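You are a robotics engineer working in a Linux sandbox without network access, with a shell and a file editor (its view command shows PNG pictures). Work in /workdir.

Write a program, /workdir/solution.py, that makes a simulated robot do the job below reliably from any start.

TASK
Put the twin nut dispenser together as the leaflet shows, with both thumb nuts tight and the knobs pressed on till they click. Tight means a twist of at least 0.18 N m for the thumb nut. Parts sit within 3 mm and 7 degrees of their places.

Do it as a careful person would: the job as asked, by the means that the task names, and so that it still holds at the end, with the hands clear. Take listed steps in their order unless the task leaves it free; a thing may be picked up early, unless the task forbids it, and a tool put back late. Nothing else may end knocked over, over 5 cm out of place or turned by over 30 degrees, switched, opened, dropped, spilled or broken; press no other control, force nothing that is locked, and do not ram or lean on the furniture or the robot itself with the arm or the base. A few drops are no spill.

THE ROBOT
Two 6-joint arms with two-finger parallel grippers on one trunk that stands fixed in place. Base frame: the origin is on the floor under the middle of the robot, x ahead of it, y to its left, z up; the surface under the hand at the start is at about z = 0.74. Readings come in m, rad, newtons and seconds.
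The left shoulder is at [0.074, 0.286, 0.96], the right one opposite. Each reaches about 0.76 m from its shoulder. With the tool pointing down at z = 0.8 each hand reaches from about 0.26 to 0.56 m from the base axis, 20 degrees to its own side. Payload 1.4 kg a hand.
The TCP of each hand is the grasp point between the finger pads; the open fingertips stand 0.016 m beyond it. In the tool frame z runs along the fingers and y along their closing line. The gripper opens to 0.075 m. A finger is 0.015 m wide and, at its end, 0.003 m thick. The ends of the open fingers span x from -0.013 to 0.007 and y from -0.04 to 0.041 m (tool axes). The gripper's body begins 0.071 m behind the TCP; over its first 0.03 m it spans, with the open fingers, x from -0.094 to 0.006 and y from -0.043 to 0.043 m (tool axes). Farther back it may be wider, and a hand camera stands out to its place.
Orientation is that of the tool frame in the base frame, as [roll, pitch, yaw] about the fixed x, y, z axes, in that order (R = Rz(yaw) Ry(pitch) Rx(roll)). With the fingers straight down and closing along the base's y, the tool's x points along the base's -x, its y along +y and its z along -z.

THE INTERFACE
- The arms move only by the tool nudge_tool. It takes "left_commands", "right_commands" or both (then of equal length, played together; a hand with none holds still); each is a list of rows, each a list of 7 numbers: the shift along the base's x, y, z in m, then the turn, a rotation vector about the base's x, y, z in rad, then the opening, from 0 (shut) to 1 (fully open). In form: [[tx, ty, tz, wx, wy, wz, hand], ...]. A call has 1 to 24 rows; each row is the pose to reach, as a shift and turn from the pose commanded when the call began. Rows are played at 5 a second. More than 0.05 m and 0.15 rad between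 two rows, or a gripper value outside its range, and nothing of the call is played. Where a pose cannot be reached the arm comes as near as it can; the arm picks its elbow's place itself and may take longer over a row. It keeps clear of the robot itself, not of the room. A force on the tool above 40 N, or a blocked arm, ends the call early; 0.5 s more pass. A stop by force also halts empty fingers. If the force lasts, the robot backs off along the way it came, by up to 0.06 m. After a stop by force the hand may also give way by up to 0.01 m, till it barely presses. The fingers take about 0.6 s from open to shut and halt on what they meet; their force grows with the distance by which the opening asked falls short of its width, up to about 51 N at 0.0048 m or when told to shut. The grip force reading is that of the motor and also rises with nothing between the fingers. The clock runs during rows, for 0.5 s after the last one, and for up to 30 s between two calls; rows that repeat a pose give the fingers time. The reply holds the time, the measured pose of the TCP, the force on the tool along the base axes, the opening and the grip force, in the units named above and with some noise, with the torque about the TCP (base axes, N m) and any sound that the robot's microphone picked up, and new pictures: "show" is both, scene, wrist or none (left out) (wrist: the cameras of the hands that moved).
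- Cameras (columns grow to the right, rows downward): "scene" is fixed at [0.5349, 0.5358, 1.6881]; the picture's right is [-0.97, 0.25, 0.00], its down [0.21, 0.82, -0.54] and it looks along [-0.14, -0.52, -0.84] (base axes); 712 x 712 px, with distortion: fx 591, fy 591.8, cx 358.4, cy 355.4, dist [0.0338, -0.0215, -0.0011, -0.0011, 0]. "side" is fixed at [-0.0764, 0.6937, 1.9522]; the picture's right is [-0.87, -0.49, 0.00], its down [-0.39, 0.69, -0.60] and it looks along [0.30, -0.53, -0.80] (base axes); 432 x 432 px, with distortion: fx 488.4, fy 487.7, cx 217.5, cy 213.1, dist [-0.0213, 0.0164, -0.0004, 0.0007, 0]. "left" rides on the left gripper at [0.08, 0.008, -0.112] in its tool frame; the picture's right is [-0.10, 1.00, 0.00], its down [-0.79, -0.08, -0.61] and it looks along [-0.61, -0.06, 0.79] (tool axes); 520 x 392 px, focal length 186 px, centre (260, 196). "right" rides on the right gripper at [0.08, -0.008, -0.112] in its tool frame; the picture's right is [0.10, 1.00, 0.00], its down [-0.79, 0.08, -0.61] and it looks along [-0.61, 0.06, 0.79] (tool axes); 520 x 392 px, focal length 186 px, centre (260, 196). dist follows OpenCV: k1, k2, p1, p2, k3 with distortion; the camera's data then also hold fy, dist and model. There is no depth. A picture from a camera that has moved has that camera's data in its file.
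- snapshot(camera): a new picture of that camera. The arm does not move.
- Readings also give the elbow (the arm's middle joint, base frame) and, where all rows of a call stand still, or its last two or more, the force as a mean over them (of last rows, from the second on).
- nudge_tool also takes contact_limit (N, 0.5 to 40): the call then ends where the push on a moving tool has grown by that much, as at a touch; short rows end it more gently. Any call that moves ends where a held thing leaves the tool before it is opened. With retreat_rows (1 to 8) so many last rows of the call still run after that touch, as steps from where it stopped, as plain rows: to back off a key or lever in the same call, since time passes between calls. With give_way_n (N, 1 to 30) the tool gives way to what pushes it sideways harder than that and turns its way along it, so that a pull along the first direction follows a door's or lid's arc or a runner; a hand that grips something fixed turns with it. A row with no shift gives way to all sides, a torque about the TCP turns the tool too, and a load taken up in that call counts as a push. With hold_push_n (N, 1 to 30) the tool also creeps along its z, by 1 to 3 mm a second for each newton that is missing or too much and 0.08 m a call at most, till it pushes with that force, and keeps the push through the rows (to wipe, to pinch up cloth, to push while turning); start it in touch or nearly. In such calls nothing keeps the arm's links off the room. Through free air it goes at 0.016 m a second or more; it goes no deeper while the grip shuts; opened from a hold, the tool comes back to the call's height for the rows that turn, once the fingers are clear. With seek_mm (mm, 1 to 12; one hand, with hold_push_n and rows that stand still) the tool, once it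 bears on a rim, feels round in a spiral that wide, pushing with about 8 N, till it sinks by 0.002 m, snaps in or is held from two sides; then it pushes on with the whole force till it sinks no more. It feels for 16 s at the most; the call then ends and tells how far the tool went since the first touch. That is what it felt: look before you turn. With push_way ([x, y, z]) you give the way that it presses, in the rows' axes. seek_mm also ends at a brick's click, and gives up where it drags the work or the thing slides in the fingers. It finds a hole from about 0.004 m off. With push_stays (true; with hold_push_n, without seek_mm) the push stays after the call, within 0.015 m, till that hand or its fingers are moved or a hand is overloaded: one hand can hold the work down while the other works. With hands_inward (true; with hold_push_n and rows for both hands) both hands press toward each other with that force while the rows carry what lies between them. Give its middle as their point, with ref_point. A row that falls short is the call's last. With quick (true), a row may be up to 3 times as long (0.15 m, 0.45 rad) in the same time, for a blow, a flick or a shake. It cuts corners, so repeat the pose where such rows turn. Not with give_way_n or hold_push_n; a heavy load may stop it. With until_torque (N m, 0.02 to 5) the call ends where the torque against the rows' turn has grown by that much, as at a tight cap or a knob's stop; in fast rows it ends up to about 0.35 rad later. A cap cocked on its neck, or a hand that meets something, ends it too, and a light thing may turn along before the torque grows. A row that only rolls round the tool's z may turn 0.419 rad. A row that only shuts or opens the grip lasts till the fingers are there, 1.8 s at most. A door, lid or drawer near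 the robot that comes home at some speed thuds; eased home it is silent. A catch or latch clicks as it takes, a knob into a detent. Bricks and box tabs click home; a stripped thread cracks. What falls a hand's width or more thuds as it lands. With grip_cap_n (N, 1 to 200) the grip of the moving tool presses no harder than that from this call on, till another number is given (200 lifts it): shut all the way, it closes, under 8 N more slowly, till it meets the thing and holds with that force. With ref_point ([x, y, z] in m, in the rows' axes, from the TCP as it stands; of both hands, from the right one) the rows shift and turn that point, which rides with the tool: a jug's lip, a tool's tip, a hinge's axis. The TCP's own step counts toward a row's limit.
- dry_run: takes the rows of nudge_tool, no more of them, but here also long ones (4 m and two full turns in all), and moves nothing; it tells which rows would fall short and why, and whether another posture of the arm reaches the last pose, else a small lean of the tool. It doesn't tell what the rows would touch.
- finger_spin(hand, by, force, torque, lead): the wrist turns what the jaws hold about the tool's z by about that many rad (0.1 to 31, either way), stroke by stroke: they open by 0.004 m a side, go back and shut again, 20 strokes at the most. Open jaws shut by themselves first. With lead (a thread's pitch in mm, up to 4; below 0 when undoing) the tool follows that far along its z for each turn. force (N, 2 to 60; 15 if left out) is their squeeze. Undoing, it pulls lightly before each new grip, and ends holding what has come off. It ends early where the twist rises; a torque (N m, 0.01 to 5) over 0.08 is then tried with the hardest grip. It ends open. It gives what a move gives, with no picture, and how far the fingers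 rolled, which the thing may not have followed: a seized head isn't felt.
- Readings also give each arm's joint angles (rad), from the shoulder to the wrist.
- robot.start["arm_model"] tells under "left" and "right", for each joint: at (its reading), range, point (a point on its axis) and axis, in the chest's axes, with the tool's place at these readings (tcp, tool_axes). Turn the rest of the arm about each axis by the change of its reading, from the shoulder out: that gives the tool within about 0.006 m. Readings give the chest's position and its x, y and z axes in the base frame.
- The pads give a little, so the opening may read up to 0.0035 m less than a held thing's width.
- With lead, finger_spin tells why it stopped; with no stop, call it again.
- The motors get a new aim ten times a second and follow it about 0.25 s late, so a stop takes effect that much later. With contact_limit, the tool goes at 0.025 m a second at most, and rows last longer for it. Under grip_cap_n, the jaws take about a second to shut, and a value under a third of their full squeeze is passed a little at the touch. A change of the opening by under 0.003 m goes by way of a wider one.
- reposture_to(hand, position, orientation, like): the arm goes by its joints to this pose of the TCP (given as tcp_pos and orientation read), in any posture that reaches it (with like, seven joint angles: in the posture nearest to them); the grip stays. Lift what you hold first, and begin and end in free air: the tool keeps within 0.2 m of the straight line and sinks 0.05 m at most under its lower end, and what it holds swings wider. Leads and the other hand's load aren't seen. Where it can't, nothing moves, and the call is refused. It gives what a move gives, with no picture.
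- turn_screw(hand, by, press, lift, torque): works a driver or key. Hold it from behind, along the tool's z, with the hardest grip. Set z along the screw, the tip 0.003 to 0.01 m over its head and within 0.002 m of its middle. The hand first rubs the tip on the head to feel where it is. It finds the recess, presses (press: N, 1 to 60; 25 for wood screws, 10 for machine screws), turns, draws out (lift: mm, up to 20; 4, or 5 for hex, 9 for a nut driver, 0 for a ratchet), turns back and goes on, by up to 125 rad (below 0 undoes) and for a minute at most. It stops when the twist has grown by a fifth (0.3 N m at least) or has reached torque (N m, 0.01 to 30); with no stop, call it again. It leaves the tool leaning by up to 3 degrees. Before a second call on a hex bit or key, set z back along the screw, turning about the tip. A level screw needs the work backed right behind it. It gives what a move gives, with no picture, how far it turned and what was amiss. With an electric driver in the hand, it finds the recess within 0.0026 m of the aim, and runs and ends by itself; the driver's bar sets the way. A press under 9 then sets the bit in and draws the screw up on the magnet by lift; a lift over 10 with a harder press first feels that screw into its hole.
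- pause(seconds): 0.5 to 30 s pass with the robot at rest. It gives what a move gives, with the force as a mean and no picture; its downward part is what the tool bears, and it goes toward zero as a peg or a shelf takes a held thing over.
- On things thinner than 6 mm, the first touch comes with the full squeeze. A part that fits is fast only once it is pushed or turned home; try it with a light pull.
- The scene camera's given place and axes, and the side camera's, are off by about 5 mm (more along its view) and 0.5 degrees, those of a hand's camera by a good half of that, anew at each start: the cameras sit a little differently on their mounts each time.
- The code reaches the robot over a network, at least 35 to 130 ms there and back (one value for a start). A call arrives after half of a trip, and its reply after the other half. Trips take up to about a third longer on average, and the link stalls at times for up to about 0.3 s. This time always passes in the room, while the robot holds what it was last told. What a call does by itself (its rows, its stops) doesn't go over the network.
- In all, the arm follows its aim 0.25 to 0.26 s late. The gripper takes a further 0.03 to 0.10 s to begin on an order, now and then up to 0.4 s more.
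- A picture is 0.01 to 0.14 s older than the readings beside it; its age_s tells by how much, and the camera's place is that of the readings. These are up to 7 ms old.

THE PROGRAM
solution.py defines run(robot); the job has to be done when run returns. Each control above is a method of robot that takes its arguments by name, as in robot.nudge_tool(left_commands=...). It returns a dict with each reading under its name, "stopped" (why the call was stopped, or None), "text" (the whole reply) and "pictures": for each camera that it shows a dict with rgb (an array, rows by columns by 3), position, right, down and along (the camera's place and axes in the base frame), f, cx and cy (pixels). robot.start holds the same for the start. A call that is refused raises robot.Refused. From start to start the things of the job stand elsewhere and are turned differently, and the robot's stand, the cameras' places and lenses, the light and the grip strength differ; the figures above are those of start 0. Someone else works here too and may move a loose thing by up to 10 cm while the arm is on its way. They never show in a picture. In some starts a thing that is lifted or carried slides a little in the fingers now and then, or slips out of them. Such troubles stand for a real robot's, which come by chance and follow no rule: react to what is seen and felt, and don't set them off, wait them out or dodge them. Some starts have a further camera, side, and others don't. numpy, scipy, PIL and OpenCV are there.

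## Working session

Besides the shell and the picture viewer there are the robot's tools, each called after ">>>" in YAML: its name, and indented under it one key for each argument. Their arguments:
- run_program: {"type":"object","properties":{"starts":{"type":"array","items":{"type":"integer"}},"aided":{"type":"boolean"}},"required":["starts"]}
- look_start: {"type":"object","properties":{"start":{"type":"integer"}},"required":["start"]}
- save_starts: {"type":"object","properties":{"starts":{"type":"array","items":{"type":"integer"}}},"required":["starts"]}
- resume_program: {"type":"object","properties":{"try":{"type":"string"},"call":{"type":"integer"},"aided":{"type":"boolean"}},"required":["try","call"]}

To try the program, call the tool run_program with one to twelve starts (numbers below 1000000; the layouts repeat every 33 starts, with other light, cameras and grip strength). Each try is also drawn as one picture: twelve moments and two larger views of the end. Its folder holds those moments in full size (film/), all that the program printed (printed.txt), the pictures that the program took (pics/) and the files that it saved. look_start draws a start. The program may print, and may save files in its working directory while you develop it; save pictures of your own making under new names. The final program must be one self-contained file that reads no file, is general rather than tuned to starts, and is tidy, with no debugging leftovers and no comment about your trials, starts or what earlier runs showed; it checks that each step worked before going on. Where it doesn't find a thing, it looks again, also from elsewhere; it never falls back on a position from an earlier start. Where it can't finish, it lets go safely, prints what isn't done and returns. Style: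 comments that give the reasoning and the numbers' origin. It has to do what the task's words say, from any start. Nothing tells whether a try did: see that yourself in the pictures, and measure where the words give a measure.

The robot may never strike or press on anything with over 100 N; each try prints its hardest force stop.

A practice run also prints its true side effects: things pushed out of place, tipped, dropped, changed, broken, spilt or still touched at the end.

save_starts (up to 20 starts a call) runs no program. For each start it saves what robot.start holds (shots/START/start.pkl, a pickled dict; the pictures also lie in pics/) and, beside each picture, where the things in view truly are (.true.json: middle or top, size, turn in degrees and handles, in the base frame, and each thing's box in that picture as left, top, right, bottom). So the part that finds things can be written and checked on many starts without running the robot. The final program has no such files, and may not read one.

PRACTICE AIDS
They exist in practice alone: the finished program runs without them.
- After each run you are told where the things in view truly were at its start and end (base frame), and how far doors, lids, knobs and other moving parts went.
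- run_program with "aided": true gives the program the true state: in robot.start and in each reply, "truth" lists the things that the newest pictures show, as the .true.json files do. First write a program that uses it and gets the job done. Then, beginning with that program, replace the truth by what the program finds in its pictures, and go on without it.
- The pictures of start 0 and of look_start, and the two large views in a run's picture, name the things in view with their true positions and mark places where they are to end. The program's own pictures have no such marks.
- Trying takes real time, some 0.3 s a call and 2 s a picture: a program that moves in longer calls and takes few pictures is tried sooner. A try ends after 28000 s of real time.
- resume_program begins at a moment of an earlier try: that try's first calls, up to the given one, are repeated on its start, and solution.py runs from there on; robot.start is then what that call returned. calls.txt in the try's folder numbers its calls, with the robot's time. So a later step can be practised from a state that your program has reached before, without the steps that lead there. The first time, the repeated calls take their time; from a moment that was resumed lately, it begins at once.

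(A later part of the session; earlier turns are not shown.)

```bash
cd /workdir; cat src/25_arm.py src/30_vision.py
```

```text
# ------------------------------------------------------------------ what is known, and how well

class Node:
    """Something with a pose that the pictures can correct. Its errors fill one slot of the shared covariance."""

    slot, trust = slice(0, 0), 1.0

    def motion(self):
        """How the node moves (about the base's origin) with each of the estimated errors."""
        J = self.parent.motion() if self.parent else np.zeros((6, Belief.SIZE))
        J[:, self.slot] += adjoint(self.pose())[:, :self.slot.stop - self.slot.start]
        return J

    def __init__(self, local, parent=None):
        self.local, self.parent = local, parent

    def pose(self):
        return self.parent.pose() @ self.local if self.parent else self.local

    def correct(self, step):
        self.local = self.local @ stepped(step)

    def root(self):
        return self.parent.root() if self.parent else self


class Body(Node):
    """A thing on the table. trust tells how well the latest pictures bore it out; at 0 its place is not known."""

    def __init__(self, kind, local, parent=None):
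        super().__init__(local, parent)
        self.kind, self.trust, self.source = kind, 0.0, None

    def middle(self):
        return apply(self.pose(), self.kind.middle)

    def shape(self):
        return self.kind.mesh, self.pose()


class Belief:
    """One Kalman filter over the arms' errors, the cameras' mounts and the parts' poses."""

    SIZE = 2 * 21 + 6 * (4 + 20)

    def __init__(self):
        self.P = np.zeros((self.SIZE, self.SIZE))
        self.nodes = []

    def add(self, node, sd):
        start = self.nodes[-1].slot.stop if self.nodes else 0
        node.slot = slice(start, start + len(sd))
        self.nodes.append(node)
        self.loosen(node, sd)
        return node

    def forget(self, node, sd, about=None):
        self.P[node.slot], self.P[:, node.slot] = 0, 0
        self.loosen(node, sd, about)

    def loosen(self, node, sd, about=None):
        """Adds doubt: sd is given in the node's own axes, or in those of the pose about."""
        root = np.diag(sd) if about is None else adjoint(inverse(node.pose()) @ about) * sd
        self.P[node.slot, node.slot] += root @ root.T

    def correct(self, change):
        for node in self.nodes:
            node.correct(change[node.slot])

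    def attach(self, body, parent, pose):
        """From now on the body, at this pose, moves with this parent (None: the table)."""
        F = np.eye(self.SIZE)
        F[body.slot] = adjoint(inverse(pose)) @ (body.motion() - (parent.motion() if parent else 0))
        self.P = F @ self.P @ F.T
        body.parent, body.local = parent, inverse(parent.pose()) @ pose if parent else pose

    def impose(self, body, pose, sd, about):
        """Takes in that the body has this pose on its parent; sd is infinite where that is not known."""
        rows = adjoint(inverse(about) @ body.pose()) / sd[:, None]
        miss = step_of(inverse(about) @ pose @ inverse(body.pose()) @ about) / sd
        H = np.zeros_like(self.P)
        H[body.slot, body.slot] = rows.T @ rows
        self.P = self.narrowed(H)
        self.correct(self.P[:, body.slot] @ rows.T @ miss)

    def narrowed(self, information):
        P = np.linalg.solve(np.eye(self.SIZE) + self.P @ information, self.P)
        return (P + P.T) / 2


# ------------------------------------------------------------------ the arms
# Lengths and joint ranges are those of robot.start["arm_model"]; the left arm mirrors the right.

LIMITS = np.array([[-2.583, 3.019], [-1.536, 2.059], [0.035, 3.054], [-1.536, 1.536], [0.035, 3.107], [-2.059, 2.059]])
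UPPER, FORE, CRANK, WRIST = 0.264, 0.245, 0.06, 0.074
DOWN = turned(np.pi * EY)
FLANGE = at(-44, 0, -166.3) @ DOWN
OPEN = 0.075
# The middle of the fingertips' pads.
PINCH = at(-1, 0, 7)
# Measured on this robot, joint by joint: how far the command has to lead (rad) before friction lets the joint
# follow, how far from its aim the joint then comes to rest, and its torque (N m) for each rad that it trails.
BAND = np.array([7, 17, 12, 12, 10, 8]) * 1e-3
SCATTER = np.array([2.5, 4, 6, 3, 2.5, 2]) * 1e-3
STIFFNESS = np.array([80, 80, 80, 10, 10, 10])
# A finger as the hand's camera shows it, in mm: z, x of its far edge, y of its inner and outer face.
FIN = [(-66, -85, 3.5, 26.5), (-50, -63, 3, 24), (-25, -42, 2, 14.3), (-12, -29, 1, 7.7), (-4, -21, 0.3, 6.2),
       (6, -13, 0.1, 4.1), (14.4, -4, 0, 2.5)]
FINGERS = [Kind("finger", [loft(BLACK, *[rectangle(6.2 - x, y1 - y0, z, (6.2 + x) / 2, s * (y0 + y1) / 2)
                                         for z, x, y0, y1 in FIN]),
                           block(VAGUE, -96, 9, *sorted((0, s * 32)), -82, -62)]) for s in (1, -1)]
# Boxes round the upper arm, forearm, wrist and hand, to tell what they hide in a picture.
HIDING = {1: Mesh(block(VAGUE, -50, 50, -55, 55, -50, 310)), 2: Mesh(block(VAGUE, -50, 290, -48, 48, -20, 110)),
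          3: Mesh(block(VAGUE, -50, 105, -50, 50, -115, 45)),
          5: Mesh(block(VAGUE, -96, 10, -48, 48, -108, -66), block(VAGUE, -84, -4, -40, 40, -175, -100))}
CAMERA_CASE = Mesh(block(VAGUE, 0, 102, -26, 26, -145, -92))
# Balls (x, y, z, radius) that fill the same links of the left arm and one finger, to keep them clear of the room.
# The links' are 5 mm too thick, since they are placed less exactly than the fingers.
BALLS = {
    2: [(x, 0, 60, 47) for x in (0, 60, 120, 180, 245)],
    3: [(0, 0, -50, 47), (62, 0, -74, 47)],
    5: [(x, y, -87, 22) for x in (-10, -44, -78) for y in (-28, 0, 28)]
    + [(-44, 0, -122, 41), (-44, 0, -160, 41), (85, 8, -118, 21), (55, 6, -122, 13), (25, 4, -125, 13)]}
FIN_BALLS = np.array([(x, (y0 + y1) / 2, z, (y1 - y0) / 2) for z, far, y0, y1 in [*FIN, (-38, -53, 2.5, 19)]
                      for x in np.linspace(far + (y1 - y0) / 2, 6.2 - (y1 - y0) / 2, 3)]) * MM
# The robot's own deck, pole and the arms' feet, in the base frame.
TRUNK = np.array([(-150, 160, -470, 470, 740, 830), (-100, 0, -50, 50, 830, 1700),
                  (15, 105, 255, 345, 830, 930), (15, 105, -345, -255, 830, 930)])
TRUNK_SHAPE = Mesh(*[block(VAGUE, *box) for box in TRUNK]), np.eye(4)


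def links(side, q):
    """Frames of the six links for joint angles q (or a stack of them); the last is the tool's."""
    q = np.moveaxis(q, -1, 0)
    frames = [hinge(2, side * q[0], (0.06, -0.3 * side, 0.96))]
    for joint in (hinge(1, q[1], (0.02, 0, 0)), hinge(1, q[2] - np.pi / 2, (0, 0, UPPER)),
                  hinge(1, q[3] - np.pi / 2, (FORE, 0, CRANK)), hinge(0, side * (np.pi / 2 - q[4]), (0, 0, -WRIST)),
                  hinge(2, -side * q[5]) @ FLANGE):
        frames.append(frames[-1] @ joint)
    return frames


def angles(side, T):
    """Joint angles for tool poses T, and the length that the arm has to spare (below 0: out of reach)."""
    T = T @ inverse(FLANGE)
    x, y, z = np.moveaxis(T[..., :3, 3] - (0.06, -0.3 * side, 0.96), -1, 0)
    azimuth = np.arctan2(y, x)
    T = hinge(2, -azimuth) @ T
    pitch, lean = np.arctan2(T[..., 0, 2], T[..., 2, 2]), -np.arcsin(np.clip(T[..., 1, 2], -1, 1))
    T = hinge(0, -lean) @ hinge(1, -pitch) @ T
    out, up = np.hypot(x, y) + WRIST * np.sin(pitch) - 0.02, z + WRIST * np.cos(pitch)
    far, fore = np.hypot(out, up), np.hypot(FORE, CRANK)
    shoulder = np.arctan2(out, up) - np.arccos(np.clip((UPPER ** 2 + far ** 2 - fore ** 2) / (2 * UPPER * far), -1, 1))
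    elbow = np.arccos(np.clip((far ** 2 - UPPER ** 2 - fore ** 2) / (2 * UPPER * fore), -1, 1)) + np.arctan2(CRANK, FORE)
    q = [side * azimuth, shoulder, elbow, wrap(pitch - shoulder - elbow + np.pi), np.pi / 2 - side * lean,
         -side * np.arctan2(T[..., 1, 0], T[..., 0, 0])]
    return np.stack(q, -1), UPPER + fore - far


def levers(q):
    """How strongly the arm's weight bends the shoulder, elbow and wrist."""
    fore = q[..., 1] + q[..., 2] - np.pi / 2
    hand = -0.12 * np.sin(fore + q[..., 3] - np.pi / 2)
    reach = FORE * np.cos(fore) + CRANK * np.sin(fore)
    zero = np.zeros_like(hand)
    return np.stack([zero, UPPER * np.sin(q[..., 1]) + 0.6 * reach + 0.3 * hand, reach + 0.6 * hand, hand, zero, zero], -1)


class Arm(Node):
    """Where an arm truly is for its readings: its foot, its joints' zeros and their bending are estimated,
    and a last small error at the tool (the wobble) that fades as the arm moves on."""

    PRIOR = np.r_[spread(10, 0.8), np.array([2, 2, 2, 3.5, 2.5, 2.5]) * DEG, [0.06] * 3, np.zeros(6)]
    WOBBLE = spread(0.9, 0.3)

    def __init__(self, name, reply):
        self.name, self.side = name, 1 if name == "right" else -1
        self.parent = self.held = self.grip = None
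        self.foot = np.array([0.06, -0.3 * self.side, 0.96])
        self.errors = np.zeros(21)
        self.read(reply)
        self.command, self.opening, self.load = self.q.copy(), min(self.width, OPEN), np.zeros(6)
        self.unlearn()

    def unlearn(self):
        # Rows are steps from the commanded pose, which is not told: after a stop the arm is astray from it.
        self.astray = False
        # How far each joint hangs off its command and how far friction makes it trail, with their covariance.
        self.sag, self.band = np.zeros(6), BAND.copy()
        self.doubt = [np.eye(2) * (0.2 * band) ** 2 for band in BAND]

    def read(self, reply):
        self.told = frame(reply[self.name + "_tcp_pos"],
                          Rotation.from_euler("xyz", reply[self.name + "_orientation"]).as_matrix())
        # The tool's pose is given with more digits than the joints' angles are.
        self.q = angles(self.side, self.told)[0]
        self.width = reply[self.name + "_width"]

    def holds(self):
        return self.width > 0.4 * self.grip.width

    def correct(self, step):
        self.errors = self.errors + step

    def base(self):
        return shifted(stepped(self.errors[:6]), self.foot) @ frame(-self.foot)

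    def bent(self, q):
        return self.errors[6:12] + levers(q) * np.r_[0, self.errors[12:15], 0, 0]

    def frames(self, q):
        base = self.base()
        frames = [base @ link for link in links(self.side, q + self.bent(q))]
        return frames[:5] + [frames[5] @ stepped(self.errors[15:])]

    def tool(self, q):
        return self.frames(q)[5]

    def pose(self):
        return self.tool(self.q)

    def solve(self, T):
        """The readings at which the tool truly is at T, and the reach to spare."""
        true, spare = angles(self.side, inverse(self.base()) @ T @ inverse(stepped(self.errors[15:])))
        return true - self.bent(true - self.bent(true)), spare

    def screws(self, q):
        """The motion about the base's origin for a turn of each joint."""
        frames = self.frames(q)
        frames[5] = frames[5] @ inverse(FLANGE)
        signs = self.side, 1, 1, 1, -self.side, -self.side
        return np.array([s * adjoint(T)[:, 3 + axis] for T, axis, s in zip(frames, (2, 1, 1, 1, 0, 2), signs)]).T

    def steering(self, pose):
        """How a pose that rides on the tool moves, in its own axes, for a turn of each joint."""
        return adjoint(inverse(pose)) @ self.screws(self.q)

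    def motion(self):
        screws = self.screws(self.q)
        J = np.zeros((6, Belief.SIZE))
        J[:, self.slot] = np.c_[adjoint(frame(self.foot)), screws, (screws * levers(self.q))[:, 1:4], adjoint(self.pose())]
        return J

    def fingers(self):
        return [Body(kind, frame(s * self.width / 2 * EY), self) for kind, s in zip(FINGERS, (1, -1))]

    def shapes(self, own_camera):
        frames = self.frames(self.q)
        return ([(mesh, frames[k]) for k, mesh in HIDING.items()] + [finger.shape() for finger in self.fingers()]
                + [(CAMERA_CASE, frames[5])] * (not own_camera))

    def balls(self, q, width):
        """Centres and radii of the balls that fill the arm; the fingers' come last."""
        frames = self.frames(q)
        groups = [(frames[k], np.array(balls) * (1, -self.side, 1, 1) * MM) for k, balls in BALLS.items()]
        groups += [(frames[5], (FIN_BALLS + (0, width / 2, 0, 0)) * (1, s, 1, 1)) for s in (1, -1)]
        return (np.concatenate([apply(T, balls[:, :3]) for T, balls in groups], -2),
                np.concatenate([balls[:, 3] for _, balls in groups]))


# ------------------------------------------------------------------ pictures

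class View:
    """One picture, freed of lens distortion, with the camera's pose T (x right, y down, z along)."""

    def __init__(self, picture):
        rgb = np.ascontiguousarray(picture["rgb"])
        self.f, self.c = float(picture["f"]), np.array([picture["cx"], picture["cy"]], float) - 0.5
        if "dist" in picture:
            K = np.array([[self.f, 0, self.c[0]], [0, self.f, self.c[1]], [0, 0, 1]])
            given = K.copy()
            given[1, 1] = picture["fy"]
            maps = cv2.initUndistortRectifyMap(given, np.array(picture["dist"], float), None, K,
                                               rgb.shape[1::-1], cv2.CV_32FC1)
            rgb = cv2.remap(rgb, *maps, cv2.INTER_CUBIC, borderMode=cv2.BORDER_REPLICATE)
        self.rgb = rgb
        self.size = np.array(rgb.shape[1::-1])
        u, _, vt = np.linalg.svd(np.array([picture["right"], picture["down"], picture["along"]]).T)
        self.T = frame(picture["position"], u @ vt)
        # The power lifts the weak edges of the black parts.
        self.tone = cv2.GaussianBlur(255 * (rgb.astype(np.float32) / 255) ** 0.8, (0, 0), 0.6)
        self.camera, self.blockers, self.looks, self.distances, self.near = None, [], {}, None, {}

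    def pixels(self, local):
        return local[..., :2] / np.maximum(local[..., 2:], 1e-4) * self.f + self.c

    def project(self, points):
        return self.pixels(apply(inverse(self.T), points))

    def rays(self, pixels):
        return np.c_[(pixels - self.c) / self.f, np.ones(len(pixels))]

    def at_height(self, pixels, z):
        way = self.rays(np.atleast_2d(pixels)) @ self.T[:3, :3].T
        return self.T[:3, 3] + way * ((z - self.T[2, 3]) / np.minimum(way[:, 2], -1e-3))[:, None]

    def inside(self, pixels, margin=2):
        return np.all((pixels > margin) & (pixels < self.size - 1 - margin), axis=-1)

    def wood_colour(self):
        """The table's colour in this picture, or None if too little of it shows."""
        grid = np.mgrid[0:self.size[0]:4, 0:self.size[1]:4].reshape(2, -1).T
        x, y, _ = self.at_height(grid, TABLE).T
        colours = self.rgb[grid[:, 1], grid[:, 0]].astype(float)
        r, g, b = colours.T
        wood = (x > 0.25) & (x < 0.7) & (abs(y) < 0.8) & (r > 1.16 * b) & (r > 0.97 * g) & (r < 1.25 * g) & (b > 55)
        return np.median(colours[wood], 0) if wood.sum() > 500 else None

    def table(self):
        """The table's extent (x0, x1, y0, y1), as far as this picture shows it."""
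        x, y = np.mgrid[0.1:1.1:0.005, -1.1:1.1:0.005]
        pixels = self.project(np.stack([x, y, np.full_like(x, TABLE)], -1))
        wood = cv2.morphologyEx(np.uint8((read(self.looks[WOOD], pixels) > 0.5) & self.inside(pixels)),
< truncated lines 316-368 >
....rays(pixels).astype(np.float32)
    near = np.zeros(len(rays), np.float32)
    normals, stuff, owner = np.zeros((len(rays), 3)), np.full(len(rays), NOTHING), np.full(len(rays), -1)
    to_camera = inverse(view.T)
    for index, (mesh, T) in enumerate(shapes):
        T = to_camera @ T
        points = apply(T, mesh.points)
        chosen = np.arange(len(rays))
        if points[:, 2].min() > 0.005:
            spots = view.pixels(points)
            chosen = np.flatnonzero(np.all((pixels >= spots.min(0)) & (pixels <= spots.max(0)), axis=1))
        if not len(chosen) or points[:, 2].max() < 0.005:
            continue
        a, b, c = points[mesh.faces].transpose(1, 0, 2)
        spans = np.cross(b, c), np.cross(c, a), np.cross(a, b)
        volume = np.einsum("ij,ij->i", a, spans[0])
        front = np.flatnonzero((volume < -1e-15) & (mesh.stuff != through))
        if not len(front):
            continue
        # A ray's weights on a triangle's corners are all positive where it hits; they sum to 1 / depth.
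        w = [rays[chosen] @ (span[front] / volume[front, None]).T.astype(np.float32) for span in spans]
        nearness = (w[0] + w[1] + w[2]) * (np.minimum(np.minimum(w[0], w[1]), w[2]) > -1e-4)
        face = nearness.argmax(1)
        nearness = nearness[np.arange(len(face)), face]
        nearer = nearness > near[chosen]
        chosen, face = chosen[nearer], front[face[nearer]]
        near[chosen], owner[chosen] = nearness[nearer], index
        normals[chosen], stuff[chosen] = mesh.normals[face] @ T[:3, :3].T, mesh.stuff[face]
    return 1 / np.maximum(near, 0.01), normals, stuff, owner


class Outline:
    """Points along the edges of one shape that a view should show, past the other shapes."""

    def __init__(self, view, mesh, pose, others=(), spacing=2.5):
        T = inverse(view.T) @ pose
        points = apply(T, mesh.points)
        a, b = points[mesh.edges[:, 0]], points[mesh.edges[:, 1]]
        facing = np.einsum("ikj,ij->ik", mesh.normals[mesh.edges[:, 2:]] @ T[:3, :3].T, a) < 0
        clear = mesh.stuff[mesh.edges[:, 2]] == CLEAR
        shown = (facing[:, 0] != facing[:, 1]) | (mesh.sharp & (facing[:, 0] | clear))
        shown = np.flatnonzero(shown & (np.minimum(a[:, 2], b[:, 2]) > 0.004))
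        length = np.minimum(np.linalg.norm(view.pixels(a[shown]) - view.pixels(b[shown]), axis=1), 600)
        count = np.maximum(np.round(length / spacing), length > 0.8).astype(int)
        edge = np.repeat(shown, count)
        t = (np.arange(len(edge)) - np.repeat(np.cumsum(count) - count, count) + 0.5) / np.repeat(count, count)
        t = t * a[edge, 2] / (t * a[edge, 2] + (1 - t) * b[edge, 2])
        start, end = mesh.points[mesh.edges[edge, 0]], mesh.points[mesh.edges[edge, 1]]
        self.own = start + t[:, None] * (end - start)
        self.way = (end - start) / np.linalg.norm(end - start, axis=1, keepdims=True)
        self.length, self.clear = np.repeat(length / np.maximum(count, 1), count), clear[edge]
        self.update(view, pose)
        self.keep(view.inside(self.pixel))
        # Look just beside each point: the edge shows if nothing is in front and its two sides differ.
        beside = np.vstack([self.pixel - 0.4 * self.normal, self.pixel + 0.4 * self.normal])
        depth, normal, stuff, owner = cast(view, [(mesh, pose), *others, *view.blockers], beside)
        depth, normal, owner = depth.reshape(2, -1), normal.reshape(2, -1, 3), owner.reshape(2, -1)
        self.sides = stuff.reshape(2, -1).T
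        z = self.local[:, 2]
        slack = 0.3 * MM + 2.0 * z / view.f
        # The shape's own surface, where it is seen at a grazing angle, may be much nearer than its edge.
        free = (depth.max(0) > z - slack) & np.all(((depth > z - 2.5 * slack) | (owner == 0)) & (self.sides.T != VAGUE), axis=0)
        hit = view.rays(beside).reshape(2, -1, 3) * depth[..., None]
        differ = (((normal[0] * normal[1]).sum(1) < 0.93) | (abs(((hit[0] - hit[1]) * normal[0]).sum(1)) > MM)
                  | (self.sides[:, 0] != self.sides[:, 1]) | self.clear)
        # On the shape's rim: +1 where the normal points out of it, -1 where it points in.
        self.outward = (owner[0] == 0).astype(float) - (owner[1] == 0)
        self.plain = (self.sides[:, 0] != self.sides[:, 1]) | self.clear
        self.crease = abs(depth[0] - depth[1]) < 2 * slack
        self.keep(free & differ)
        if len(self.length) > 8:
            self.keep(~self.shadowed())

    def shadowed(self):
        """The creases that run so close beside an edge in depth that they would be drawn onto it."""
        others = KDTree(self.pixel).query(self.pixel, 8)[1]
        way = self.pixel[others] - self.pixel[:, None]
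        across = abs((way * self.normal[:, None]).sum(2))
        beside = (across > 0.5) & (across < 3.2) & ((way ** 2).sum(2) - across ** 2 < 2.5)
        parallel = abs((self.normal[others] * self.normal[:, None]).sum(2)) > 0.9
        return self.crease & (beside & parallel & ~self.crease[others]).any(1)

    def keep(self, chosen):
        for name, value in vars(self).items():
            setattr(self, name, value[chosen])

    def update(self, view, pose):
        self.world = apply(pose, self.own)
        self.local = apply(inverse(view.T), self.world)
        self.pixel = view.pixels(self.local)
        way = self.way @ pose[:3, :3].T @ view.T[:3, :3]
        tangent = way[:, :2] * self.local[:, 2:] - self.local[:, :2] * way[:, 2:]
        self.normal = tangent[:, ::-1] * [-1, 1] / (np.linalg.norm(tangent, axis=1, keepdims=True) + 1e-12)

    def gradient(self, view, pivot):
        """How far each point moves along its normal, in pixels, for a rigid step about the pivot."""
        x, z = self.local[:, :2], self.local[:, 2:]
        G = np.c_[self.normal, -(self.normal * x).sum(1, keepdims=True) / z] * view.f / z @ view.T[:3, :3].T
        return np.c_[G, np.cross(self.world - pivot, G)]

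    def match(self, view, sigma):
        """How far along its normal each point's edge is in the picture, and the belief in that."""
        reach = np.ceil(2.5 * sigma)
        s = np.arange(-reach - 2, reach + 2.01, 0.5)
        line = self.pixel[:, None] + s[:, None] * self.normal[:, None]
        along = (self.normal[:, ::-1] * [-1, 1])[:, None]
        colour = sum(read(view.tone, line + k * along) for k in (-1, 0, 1)) / 3
        step = colour[:, 4:-2] - colour[:, 2:-4]
        grey = step.mean(2, keepdims=True)
        strength = np.sqrt(grey[..., 0] ** 2 + 2 * ((step - grey) ** 2).sum(2))
        left, mid, right = strength[:, :-2], strength[:, 1:-1], strength[:, 2:]
        place = s[4:-4] + 0.25 * np.clip((right - left) / np.maximum(2 * mid - left - right, 1e-6), -1, 1)
        quality = (mid > left) * (mid >= right) * mid ** 2 / (mid ** 2 + 7.0 ** 2) * (1 + np.minimum(mid, 60) / 60) / 2
        # The colours beside a step should be those of the model, and black is darker than what lies beside it.
        for stuff in set(self.sides.ravel()) - {NOTHING}:
            look = read(view.looks[stuff], line)
            for side, beside in enumerate((look[:, 1:-7], look[:, 7:-1])):
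                quality *= np.where(self.sides[:, side, None] == stuff, 0.3 + 0.7 * ramp(beside, 0, 0.6), 1)
        lighter = np.diff((self.sides != BLACK).astype(int), axis=1)
        quality *= np.where(lighter * grey[:, 1:-1, 0] < -0.3 * mid, 0.1, 1)
        weight = quality * np.exp(-0.5 * (place / sigma) ** 2)
        total = weight.sum(1)
        return (weight * place).sum(1) / (total + 1e-9), total / (total + 0.08)

    def support(self, view):
        """The share of the outline that the picture shows."""
        shift, belief = self.match(view, 1.0)
        return np.average(ramp(belief, 0.2, 0.7) * (abs(shift) < 1.2), weights=self.length * self.plain)

    def rate(self, view, steps, pivot, sigma):
        """How well the points sit on the picture's edges after each rigid step about the pivot."""
        pick = slice(None, None, 1 + len(self.length) // 120)
        to_camera = view.T[:3, :3].T
        turns = (to_camera @ Rotation.from_rotvec(steps[:, 3:]).as_matrix()).astype(np.float32)
        local = (self.world[pick] - pivot).astype(np.float32) @ turns.transpose(0, 2, 1)
        local += ((pivot + steps[:, :3] - view.T[:3, 3]) @ to_camera.T)[:, None]
        pixel = np.clip(np.rint(view.pixels(local)), 0, view.size - 1).astype(int)
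        direction = np.rint(np.arctan2(self.normal[pick, 1], self.normal[pick, 0]) / (np.pi / 8)).astype(int) % 8
        weight = (self.length * np.where(self.clear, 0.5, np.where(self.plain, 1, 0.4)))[pick] * pick.step
        return view.nearness(sigma)[direction, pixel[..., 1], pixel[..., 0]] @ weight


def anneal(score, covariance, sigmas, count=360):
    """Particle search, coarse to fine, for the step that scores best among those that the covariance allows."""
    values, vectors = np.linalg.eigh(covariance)
    root = vectors * np.sqrt(np.maximum(values, 0))
    random = np.random.default_rng(0)
    z = random.standard_normal((3 * count, len(root)))
    z[0] = 0
    stride = 0.5
    for sigma in np.repeat(sigmas, 2):
        value = score(z @ root.T, sigma) - 1.5 * (z ** 2).sum(1)
        best = z[np.argsort(-value)[:count // 12]]
        z = np.repeat(best, 12, axis=0)
        z = np.vstack([best, z + stride * random.standard_normal(z.shape) * random.random((len(z), 1))])
        stride *= 0.75
    return best[0] @ root.T


import os; HELD, FREE = float(os.environ.get('HELD', .05)), float(os.environ.get('FREE', 0))
class Fit:
    """Brings the belief into line with one picture. Afterwards, support[body] is the share of
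    the body's outline that the picture shows, for those bodies of which a length (pixels) should be in view."""

    GOOD = 0.5

    def __init__(self, belief, view, bodies, others):
        self.belief, self.view, self.camera = belief, view, view.camera
        self.bodies, self.everything = bodies, [*bodies, *others]
        self.change, self.P = np.zeros(Belief.SIZE), belief.P
        self.trace()
        self.search()
        self.refine((2, 1.4))
        self.trace()
        self.support = {body: outline.support(view) for body, outline in self.outlines.items()}
        self.length = {body: outline.length[outline.plain].sum() for body, outline in self.outlines.items()}
        for body in [b for b in self.outlines if self.support[b] < self.GOOD]:
            del self.outlines[body]
        self.refine((1.2, 1))
        belief.P = self.P

    def trace(self):
        self.view.T = self.camera.pose()
        shapes = {body: body.shape() for body in self.everything}
        self.outlines = {}
        for body in self.bodies:
            outline = Outline(self.view, *shapes[body], [shape for b, shape in shapes.items() if b is not body])
            if outline.length[outline.plain].sum() > 25:
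                self.outlines[body] = outline

    def relative(self, body, pivot):
        """The body's motion against the camera, about the pivot."""
        return adjoint(frame(-pivot)) @ (body.motion() - self.camera.motion())

    def blur(self, body, P):
        """The doubt about where the body's outline is in the picture, in pixels."""
        G = self.outlines[body].gradient(self.view, np.zeros(3)) @ self.relative(body, np.zeros(3))
        return np.sqrt(((G @ P) * G).sum(1).mean())

    def search(self):
        """Where the doubt is too wide for the edges to be followed, searches: first for the camera
        (with all that it does not carry), then for each body that is still in doubt."""
        view, found = self.view, {}
        apart = [b for b in self.outlines if b.root() is not self.camera.root()]
        if apart and min(self.blur(b, self.P) for b in apart) > 1.5:
            pivot = view.T[:3, 3]
            spreads = [J @ self.P @ J.T for J in (self.relative(b, pivot) for b in apart)]
            step = anneal(lambda s, sigma: sum(self.outlines[b].rate(view, s, pivot, sigma) for b in apart),
                          min(spreads, key=np.trace), (6, 4, 2.5))
            for body in apart:
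                shift = self.outlines[body].gradient(view, pivot) @ step
                found[body] = self.evidence(body, shift, np.ones(len(shift)), 3.0)
            self.solve(found.values())
            self.trace()
        for body in sorted(self.outlines, key=lambda b: -self.outlines[b].length.sum()):
            blur = self.blur(body, self.P)
            if blur > 1.5:
                outline, pivot = self.outlines[body], body.middle()
                J = self.relative(body, pivot)
                step = anneal(lambda s, sigma: outline.rate(view, s, pivot, sigma), J @ self.P @ J.T,
                              (6, 4, 2.5, 1.5) if blur > 4 else (2.5, 1.5), 180)
                shift = outline.gradient(view, pivot) @ step
                found[body] = self.evidence(body, shift, np.ones(len(shift)), 1.5)
                self.solve(found.values())

    def evidence(self, body, shift, weight, slack):
        """What shifts of the body's outline say about the errors, as an information matrix and vector.

        Neighbouring points err together, so a floor is set under the doubt: slack pixels for the
        whole outline, and as much for its swelling, which blur and sharpening bring about."""
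        outline, pivot = self.outlines[body], body.middle()
        G = np.c_[outline.gradient(self.view, pivot), outline.outward]
        weight = weight * outline.length / 2
        H, g = G.T @ (G * weight[:, None]), G.T @ (weight * shift)
        H[6, 6] += 1 / (1.5 * slack) ** 2
        H, g = H[:6, :6] - np.outer(H[:6, 6], H[6, :6]) / H[6, 6], g[:6] - H[:6, 6] * g[6] / H[6, 6]
        pixel = slack * norm(pivot - self.view.T[:3, 3]) / self.view.f + 0.1 * MM
        # A held part looks the same in every picture, so what its size says of its distance must not add up.
        sight = np.r_[pivot - self.view.T[:3, 3], 0, 0, 0] * (HELD if body.root() is self.camera.root() else FREE)
        floor = np.diag(np.repeat([pixel, pixel / body.kind.radius], 3) ** 2) + np.outer(sight, sight)
        damp = np.linalg.inv(np.eye(6) + H @ floor)
        J = self.relative(body, pivot)
        information = J.T @ damp @ H @ J
        return information, J.T @ damp @ g + information @ self.change

    def solve(self, evidence):
        self.P = self.belief.narrowed(sum((H for H, _ in evidence), np.zeros_like(self.P)))
        change = self.P @ sum((g for _, g in evidence), np.zeros(Belief.SIZE))
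        self.belief.correct(change - self.change)
        self.change = change
        self.view.T = self.camera.pose()
        for body, outline in self.outlines.items():
            outline.update(self.view, body.pose())

    def refine(self, sigmas):
        for sigma in sigmas:
            self.solve([self.evidence(body, *outline.match(self.view, sigma), 0.2)
                        for body, outline in self.outlines.items()])
```

```bash
cd /workdir; sed -n 45,115p src/30_vision.py; cat src/35_search.py src/40_world.py
```

```text
        x, y, _ = self.at_height(grid, TABLE).T
        colours = self.rgb[grid[:, 1], grid[:, 0]].astype(float)
        r, g, b = colours.T
        wood = (x > 0.25) & (x < 0.7) & (abs(y) < 0.8) & (r > 1.16 * b) & (r > 0.97 * g) & (r < 1.25 * g) & (b > 55)
        return np.median(colours[wood], 0) if wood.sum() > 500 else None

    def table(self):
        """The table's extent (x0, x1, y0, y1), as far as this picture shows it."""
        x, y = np.mgrid[0.1:1.1:0.005, -1.1:1.1:0.005]
        pixels = self.project(np.stack([x, y, np.full_like(x, TABLE)], -1))
        wood = cv2.morphologyEx(np.uint8((read(self.looks[WOOD], pixels) > 0.5) & self.inside(pixels)),
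                                cv2.MORPH_OPEN, np.ones((7, 7))) > 0
        x, y = x[wood.sum(1) > 12, 0], y[0, wood.sum(0) > 12]
        return np.array([x[0], x[-1], y[0], y[-1]])

    def classify(self, wood):
        """How much each pixel looks like each material. Measuring against the table's colour takes out
        the light and the camera's cast; grey things then lie at a = -0.12, b = 0.22."""
        colour = cv2.GaussianBlur(self.rgb.astype(np.float32), (0, 0), 0.7) + 8
        r, g, b = np.log(colour / (wood + 8).astype(np.float32)).transpose(2, 0, 1)
        a, b, light = r - g, b - g, (r + g + b) / 3
        looks = {RED: ramp(a, 0.15, 0.4) * ramp(b + 0.3 * a, -0.1, 0.1),
                 ORANGE: ramp(a, 0.12, 0.3) * ramp(b + 0.3 * a, 0, -0.2),
                 GREEN: ramp(a, -0.2, -0.45) * ramp(b, 0.2, 0.05), BLUE: ramp(a, -0.2, -0.35) * ramp(b, 0.32, 0.48),
                 YELLOW: ramp(abs(a + 0.03), 0.25, 0.12) * ramp(b, -0.2, -0.45)}
        plain = 1 - np.minimum(sum(looks.values()), 1)
        grey = ramp(b - a, 0.08, 0.22)
        looks[BLACK] = plain * ramp(light + 0.5 * (1 - grey), -0.2, -0.65)
        looks[WHITE] = looks[METAL] = looks[CLEAR] = plain * grey * ramp(light, -1.1, -0.7)
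        looks[WOOD] = plain * (1 - grey) * ramp(light, -1.4, -1.0)
        self.looks = looks

    def nearness(self, sigma):
        """For eight directions, how near each pixel is to an edge that runs that way,
        less what the clutter around it would give by chance."""
        if self.distances is None:
            smooth = cv2.GaussianBlur(self.tone, (0, 0), 0.6)
            grey = smooth.mean(2, keepdims=True)
            channels = np.concatenate([grey, 1.4 * (smooth - grey)], axis=2)
            gx, gy = (cv2.Sobel(channels, cv2.CV_32F, *order) for order in ((1, 0), (0, 1)))
            xx, yy, xy = (np.einsum("ijk,ijk->ij", u, v) for u, v in ((gx, gx), (gy, gy), (gx, gy)))
            angle, size = 0.5 * np.arctan2(2 * xy, xx - yy), np.sqrt(xx + yy)
            edges = cv2.Canny((size * np.cos(angle)).astype(np.int16), (size * np.sin(angle)).astype(np.int16),
                              30, 50, L2gradient=True) > 0
            self.distances = []
            for k in range(8):
                free = np.ones(edges.shape, np.uint8)
                free[edges] = abs(wrap(angle[edges] - k * np.pi / 8, np.pi)) > 0.3
                self.distances.append(np.minimum(cv2.distanceTransform(free, cv2.DIST_L2, 3) * 8, 255).astype(np.uint8))
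        if sigma not in self.near:
            table = np.exp(-0.5 * (np.arange(256) / 8 / sigma) ** 2).astype(np.float32)
            maps = [cv2.LUT(d, table) for d in self.distances]
            self.near[sigma] = np.array([m - 0.7 * cv2.blur(m, (31, 31)) for m in maps])
        return self.near[sigma]


def read(image, pixels):
    """Bilinear lookup at pixels of shape (rows, columns, 2)."""
    return cv2.remap(image, pixels.astype(np.float32), None, cv2.INTER_LINEAR, borderMode=cv2.BORDER_REPLICATE)


def cast(view, shapes, pixels, through=CLEAR):
    """Depth, normal and material of the nearest surface behind each pixel, and which shape it is."""
    rays = view.rays(pixels).astype(np.float32)
    near = np.zeros(len(rays), np.float32)
    normals, stuff, owner = np.zeros((len(rays), 3)), np.full(len(rays), NOTHING), np.full(len(rays), -1)
    to_camera = inverse(view.T)
    for index, (mesh, T) in enumerate(shapes):
        T = to_camera @ T
        points = apply(T, mesh.points)
        chosen = np.arange(len(rays))


# ------------------------------------------------------------------ finding parts

def colours(view, kind, pose, others):
    """The share of a part's visible surface that has its colour in the picture, and the share that is visible."""
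    local = apply(inverse(view.T) @ pose, kind.specks + 0.08 * (kind.middle - kind.specks))
    pixels = view.pixels(local)
    pixels = pixels[view.inside(pixels) & (local[:, 2] > 0.01)]
    _, _, stuff, owner = cast(view, [(kind.mesh, pose), *others, *view.blockers], pixels)
    if CLEAR in kind.speck_stuff:
        stuff[owner < 0], owner[owner < 0] = CLEAR, 0
    shown = (owner == 0) & (stuff != VAGUE)
    looks = [view.looks[s][v, u] for s, (u, v) in zip(stuff[shown], np.rint(pixels[shown]).astype(int))]
    return np.mean(looks) if looks else 0, shown.sum() / len(local)


def apron(kind, rest):
    """Points of the table just round a part that lies so, and the outward direction at each."""
    foot = cv2.convexHull((apply(rest, kind.mesh.points)[:, :2] / MM).astype(np.float32))[:, 0] * MM
    foot = np.vstack([foot, foot[0]])
    way = np.r_[0, np.cumsum(np.linalg.norm(np.diff(foot, axis=0), axis=1))]
    points = np.array([np.interp(np.arange(24) / 24 * way[-1], way, column) for column in foot.T]).T
    out = (np.roll(points, -1, 0) - np.roll(points, 1, 0))[:, ::-1] * (1, -1)
    out /= np.linalg.norm(out, axis=1, keepdims=True)
    return np.c_[points + 0.009 * out, np.zeros(24)], np.c_[out, np.zeros(24)]


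# Turned by so many degrees, these parts look nearly the same.
RIVALS = {STAND.name: 180, WHEEL.name: 180, HOUSING.name: 90}


class Search:
    """Looks for a part in what the known shapes leave of a view: first by colours, all over the table,
    then by edges at the likeliest places."""

    HIDDEN = 0.35

    def __init__(self, view, table, known):
        self.view, self.known = view, []
        self.looks = np.zeros((YELLOW + 1, *view.size[::-1]), np.float16)
        for stuff, look in view.looks.items():
            self.looks[stuff] = look
        self.pixels = np.mgrid[1:view.size[1]:3, 1:view.size[0]:3][::-1].transpose(1, 2, 0)
        x, y, _ = view.at_height(self.pixels.reshape(-1, 2), TABLE).T
        self.hide((x < table[0]) | (x > table[1]) | (y < table[2]) | (y > table[3]), (BLACK, WHITE, METAL, CLEAR))
        self.explain(view.blockers)
        self.known = []
        self.explain(known)

    def hide(self, mask, materials):
        """Makes these of the grid's pixels count neither for nor against a guess."""
        mask = np.pad(np.kron(mask.reshape(self.pixels.shape[:2]), np.ones((3, 3), np.uint8)), (0, 2))
        mask = cv2.dilate(mask[:self.view.size[1], :self.view.size[0]], np.ones((3, 3))) > 0
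        for stuff in materials:
            self.looks[stuff, mask] = self.HIDDEN

    def explain(self, shapes):
        self.known += shapes
        stuff = np.concatenate([cast(self.view, shapes, part, None)[2] for part in np.array_split(self.pixels.reshape(-1, 2), 8)])
        self.hide((stuff != NOTHING) & (stuff != CLEAR), self.view.looks)
        self.hide(stuff == CLEAR, (WHITE, METAL, CLEAR, WOOD))

    def look(self, points, stuff):
        local = apply(inverse(self.view.T), points).astype(np.float32)
        pixels = np.rint(self.view.pixels(local))
        inside = self.view.inside(pixels, 0) & (local[..., 2] > 0.01)
        u, v = np.moveaxis(np.where(inside[..., None], pixels, 0).astype(int), -1, 0)
        return np.where(inside, self.looks[stuff, v, u], self.HIDDEN)

    def guesses(self, kind, rest, yaws, region):
        """Poses on the table that put the part on its colours and wood before it, with their scores."""
        step = np.clip(kind.radius / 22, 0.004, 0.007)
        cells = np.mgrid[region[0]:region[1]:step, region[2]:region[3]:step, TABLE:1][..., 0].transpose(1, 2, 0)
        rest = shifted(rest, -apply(rest, kind.specks).mean(0) * (1, 1, 0))
        specks, (table, outward) = apply(rest, kind.specks), apron(kind, rest)
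        coloured = self.look(cells + specks.mean(0), np.bincount(kind.speck_stuff).argmax()) > 0.5
        cells = cells[cv2.dilate(np.uint8(coloured), np.ones((2 * int(0.5 * kind.radius / step) + 1,) * 2)) > 0]
        found = []
        for turn in hinge(2, yaws) if len(cells) else ():
            near = cells[self.look(cells[:, None] + apply(turn, specks[:8]), kind.speck_stuff[:8]).mean(1) > 0.3]
            round_it = near[:, None] + apply(turn, table)
            facing = ((self.view.T[:3, 3] - round_it) * apply(turn, outward)).sum(2) > -0.02
            score = (0.65 * self.look(near[:, None] + apply(turn, specks), kind.speck_stuff).mean(1)
                     + 0.35 * (self.look(round_it, WOOD) * facing).sum(1) / np.maximum(facing.sum(1), 1))
            for _ in range(4):
                if len(score) and score.max() > 0.42:
                    found.append((score.max(), shifted(turn @ rest, near[score.argmax()])))
                    score[np.linalg.norm(near - near[score.argmax()], axis=1) < 0.6 * kind.radius] = 0
        return found

    def check(self, kind, pose):
        """Moves a guess onto the picture's edges. Gives how well it fits there, from 0 to 1, and that pose."""
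        view = self.view
        turn = np.clip(0.5 / kind.radius, 5, 8) if kind.period or pose[2, 2] < 0.9 else 0
        sd = spread((4, 4, 0), 0) if kind is LEAFLET else spread(np.array([1, 1, 0]) * (4 + 50 * kind.radius), (0, 0, turn))
        for sigmas in (6, 4, 2.5)[kind.radius < 0.08:], (1.5,):
            outline, pivot = Outline(view, kind.mesh, pose, self.known), apply(pose, kind.middle)
            if outline.length[outline.plain].sum() < 20:
                return 0, pose
            step = anneal(lambda s, sigma: outline.rate(view, s, pivot, sigma), np.diag(sd ** 2), sigmas, 96)
            pose, sd = frame(pivot) @ stepped(step) @ shifted(pose, -pivot), sd / 3
        outline.update(view, pose)
        colour, visible = colours(view, kind, pose, self.known)
        return outline.support(view) * ramp(colour, 0.1, 0.6) * ramp(visible, 0.1, 0.6), pose

    def settle(self, kind, pose):
        """Like check, but also tries the turn that the part is easily taken for."""
        turns = [0, RIVALS[kind.name] * DEG] if kind.name in RIVALS else [0]
        return max((self.check(kind, pose @ hinge(2, turn)) for turn in turns), key=lambda entry: entry[0])

    def find(self, kind, region, rests=None, yaws=None, most=8):
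        """How well the likeliest pose of a part fits, and that pose."""
        guesses = []
        for rest in rests or [frame(kind.rest * EZ)]:
            period = kind.period if abs(rest[2, 2]) > 0.9 else 2 * np.pi
            step = min(15 * DEG, 0.02 / kind.radius)
            guesses += self.guesses(kind, rest, np.arange(0, period or step, step) if yaws is None else yaws, region)
        tried, found = [], [(0, 0, None)]
        for score, pose in sorted(guesses, key=lambda guess: -guess[0]):
            specks = apply(pose, kind.specks[:12])
            if len(tried) < most and all(np.linalg.norm(specks[:, None] - other, axis=2).min(1).max() > 0.25 * kind.radius
                                         or norm(specks.mean(0) - other[:12].mean(0)) > 0.5 * kind.radius for other in tried):
                tried.append(apply(pose, kind.specks))
                quality, pose = self.check(kind, pose)
                found.append((quality * ramp(score, 0.2, 0.8), ramp(score, 0.2, 0.8), pose))
        quality, colour, pose = max(found, key=lambda entry: entry[0])
        if quality and kind.name in RIVALS:
            quality, pose = self.settle(kind, pose)
            quality *= colour
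        return quality, pose


# ------------------------------------------------------------------ the robot's picture of the room

# Large things first: what they explain of a picture is not mistaken for a smaller one.
KIT = [STAND, LEAFLET, PLATE, RED_LID, GREEN_LID, HOUSING, HOUSING, WHEEL, WHEEL, HOPPER, HOPPER, RACK, CUP, CUP,
       KNOB, KNOB, NUT, NUT]
# These run along the table, to within so many degrees.
FACING = {LEAFLET: 0, STAND: 49, RACK: 49}
# These are modelled only well enough to keep clear of them.
SCENERY = LEAFLET, RACK


class World:
    LOST, SURE = 0.22, 0.62

    def __init__(self, start):
        self.belief = Belief()
        self.arms = {name: self.belief.add(Arm(name, start), Arm.PRIOR) for name in ("left", "right")}
        for arm in self.arms.values():
            self.drift(arm, np.inf)
        self.cameras, self.woods, self.table = {}, {}, None
        self.kit = [self.belief.add(Body(kind, np.eye(4)), np.zeros(6)) for kind in KIT]
        self.stand, self.rack = self.of(STAND)[0], self.of(RACK)[0]
        for kind, x in (GREEN_TICKET, -43), (RED_TICKET, 43):
            self.kit.append(self.belief.add(Body(kind, at(x, 0, 8), self.rack), spread((3, 1, 0.3), (2, 0.2, 1.5))))

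    @property
    def bodies(self):
        """Those whose place is known."""
        return [body for body in self.kit if body.root().trust]

    def of(self, kind):
        return [body for body in self.kit if body.kind is kind]

    def missing(self, trust=0):
        return [body for body in self.kit if not body.parent and body.trust <= trust]

    def drift(self, arm, way):
        """After the tool has gone this way (m), less is known of its wobble."""
        kept = np.exp(-way / 0.15)
        slot = slice(arm.slot.start + 15, arm.slot.stop)
        P = self.belief.P
        P[slot] *= kept
        P[:, slot] *= kept
        P[slot, slot] += np.diag(Arm.WOBBLE ** 2 * (1 - kept ** 2))
        arm.errors[15:] *= kept

    def read(self, reply):
        for arm in self.arms.values():
            before = arm.told
            arm.read(reply)
            step = difference(arm.told, before)
            self.drift(arm, norm(step[:3]) + 0.2 * norm(step[3:]))

    def lay(self, body, pose, shift, turn):
        """The body lies on the table at about this pose (mm, degrees)."""
        body.parent, body.local = None, pose
        self.belief.forget(body, spread((shift, shift, 0.2), (0.1, 0.1, turn)), frame(body.middle()))

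    def take(self, arm, body, grip):
        """The body is between the pads now, and has squared itself to them."""
        tool = arm.pose()
        self.belief.attach(body, arm, body.pose())
        self.belief.loosen(body, spread((0.5, 5, 0.3), (4, 1, 8)), tool)
        self.belief.impose(body, tool @ inverse(grip.T), spread((np.inf, 0.8, np.inf), (1, np.inf, 1)), tool)
        arm.held, arm.grip = body, grip

    def stir(self, body, size=1.0):
        """The body may have slid: between the pads, in its seat or on the table."""
        if isinstance(body.parent, Arm):
            # It slides where its weight or a seat pushes it, and swings about the line between the pads.
            pinch = body.parent.pose() @ PINCH
            self.belief.loosen(body, size * spread(0.5, (2, 9, 2)), pinch)
            self.belief.loosen(body, size * spread((0, 0, 5), 0), frame(pinch[:3, 3]))
            self.belief.loosen(body, size * spread((0, 0, 2), 0))
        elif body.parent:
            self.belief.loosen(body, size * spread(3.5, 4))
        else:
            turn = min(10, 0.4 / body.kind.radius)
            self.belief.loosen(body, size * spread((8, 8, 0), (0, 0, turn)), frame(body.middle()))

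    def view(self, name, picture):
        view, arm = View(picture), self.arms.get(name)
        if name not in self.cameras:
            # How far the cameras sit from their told places is given with the robot's description.
            mount = Node(inverse(arm.told) @ view.T, arm) if arm else Node(view.T)
            self.cameras[name] = self.belief.add(mount, spread(2.7, 0.3) if arm else spread((5, 5, 9), 0.5))
        view.camera = self.cameras[name]
        view.T = view.camera.pose()
        view.blockers = [TRUNK_SHAPE] + [shape for other in self.arms.values() for shape in other.shapes(other is arm)]
        wood = view.wood_colour()
        if wood is not None:
            self.woods[name] = wood
        view.classify(self.woods.get(name, np.array([165, 153, 122])))
        return view

    def fit(self, view, fingers=False):
        """Fits the bodies to a view. Gives, for each that it should show, how well it bears the body out and how
        much that counts."""
        shown = [body for body in self.bodies if self.in_view(view, body)]
        fitted, blockers = [body for body in shown if body.kind not in SCENERY], view.blockers
        if fingers:
            meshes = [kind.mesh for kind in FINGERS]
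            view.blockers = [s for s in blockers if s[0] not in meshes or norm(s[1][:3, 3] - view.T[:3, 3]) > 0.17]
            fitted += view.camera.parent.fingers()
        fit = Fit(self.belief, view, fitted, [body for body in shown if body not in fitted])
        view.blockers, seen, weight = blockers, {}, {}
        for body in [body for body in shown if body in fit.support]:
            colour, visible = colours(view, body.kind, body.pose(), [b.shape() for b in shown if b is not body])
            if visible > 0.25:
                seen[body] = fit.support[body] * ramp(colour, 0.1, 0.45)
                weight[body] = 0.6 * ramp(visible, 0.3, 0.8) * ramp(fit.length[body], 0, 120)
        return seen, weight

    def absorb(self, name, picture, watched=(), fingers=False):
        """Takes in a picture. The watched bodies are sought farther off if they do not fit where they were."""
        view = self.view(name, picture)
        seen, weight = self.fit(view, fingers)
        slid = [body for body in watched if seen.get(body, 1) < 0.6]
        for body in slid:
            self.stir(body)
        if slid:
            seen, weight = self.fit(view, fingers)
        # A picture that fits nothing may be at fault itself.
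        if any(quality > Fit.GOOD and body.root() is not view.camera.root() for body, quality in seen.items()):
            for body in seen:
                judged = self.rack if body.parent is self.rack else body
                if judged.trust and not judged.parent:
                    judged.trust += weight[body] * (seen[body] - judged.trust) * (1 if judged is body else 0.5)
                    judged.trust *= judged.trust > self.LOST
        return view, seen

    @staticmethod
    def in_view(view, body):
        local = apply(inverse(view.T), body.middle())
        size = view.f * body.kind.radius / max(local[2], 0.02)
        return local[2] > -body.kind.radius and size > 6 and view.inside(view.pixels(local), -1.5 * size - 15)

    def with_load(self, body):
        """One shape for a body and all that it carries."""
        parts = [(b.kind, inverse(body.pose()) @ b.pose()) for b in self.kit if b.root() is body]
        if len(parts) == 1:
            return body.kind
        return Kind(body.kind.name, [placed(solid, frame(T[:3, 3] / MM, T[:3, :3])) for kind, T in parts for solid in kind.solids])

    def refit(self, view, bodies):
        fitted = [body for body in self.bodies if body.root() in bodies and body.kind not in SCENERY]
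        if fitted:
            Fit(self.belief, view, fitted, [body for body in self.bodies if body not in fitted])

    def review(self, view, body):
        """Turns a body on the table if a close view shows that it was taken for its rival. Tells whether it did."""
        if body.kind.name not in RIVALS or body.parent:
            return False
        quality, pose = Search(view, self.table, [b.shape() for b in self.bodies if b is not body]).settle(body.kind, body.pose())
        wrong = quality > Fit.GOOD and norm(difference(pose, body.pose())[3:]) > 1
        if wrong:
            self.lay(body, pose, 3, 3)
            self.refit(view, [body])
        return wrong

    def discover(self, view, least):
        """Places the missing bodies that fit the view at least so well, and doubtful ones that fit better elsewhere."""
        if self.table is None:
            self.table = view.table()
        search, found = None, []
        for body in self.missing(self.SURE):
            if body is not self.stand and not self.stand.trust:
                break
            if body.trust and body.kind in (STAND, LEAFLET):
                continue
            search = search or Search(view, self.table, [b.shape() for b in self.bodies])
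            kind, region, limit = self.with_load(body), self.table.copy(), FACING.get(body.kind)
            yaws = None if limit is None else (np.arange(-limit, limit + 1, 7) - 90) * DEG
            x, y = self.stand.pose()[:2, 3]
            if kind is LEAFLET:
                # It stands behind the stand. Its white is that of the wall, so only the wood round it places it.
                quality, pose = Search(view, (-9, 9, -9, 9), search.known).find(
                    kind, (x + 0.06, x + 0.25, y - 0.25, y + 0.25), yaws=yaws, most=1)
            else:
                # Farther along the table lies somebody else's work.
                region[2:] = np.clip(region[2:], y - 0.7, y + 0.7) if self.stand.trust else region[2:]
                quality, pose = search.find(kind, region, yaws=yaws)
            # These three have colours and sizes that nothing else has.
            quality = np.sqrt(quality) if body.kind in FACING else quality
            if quality > max(least, body.trust + 0.2):
                self.lay(body, pose, 12, 6 if kind.period else 0)
                body.trust = quality
                found.append(body)
                search.explain([(kind.mesh, pose)])
        self.refit(view, found)
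```

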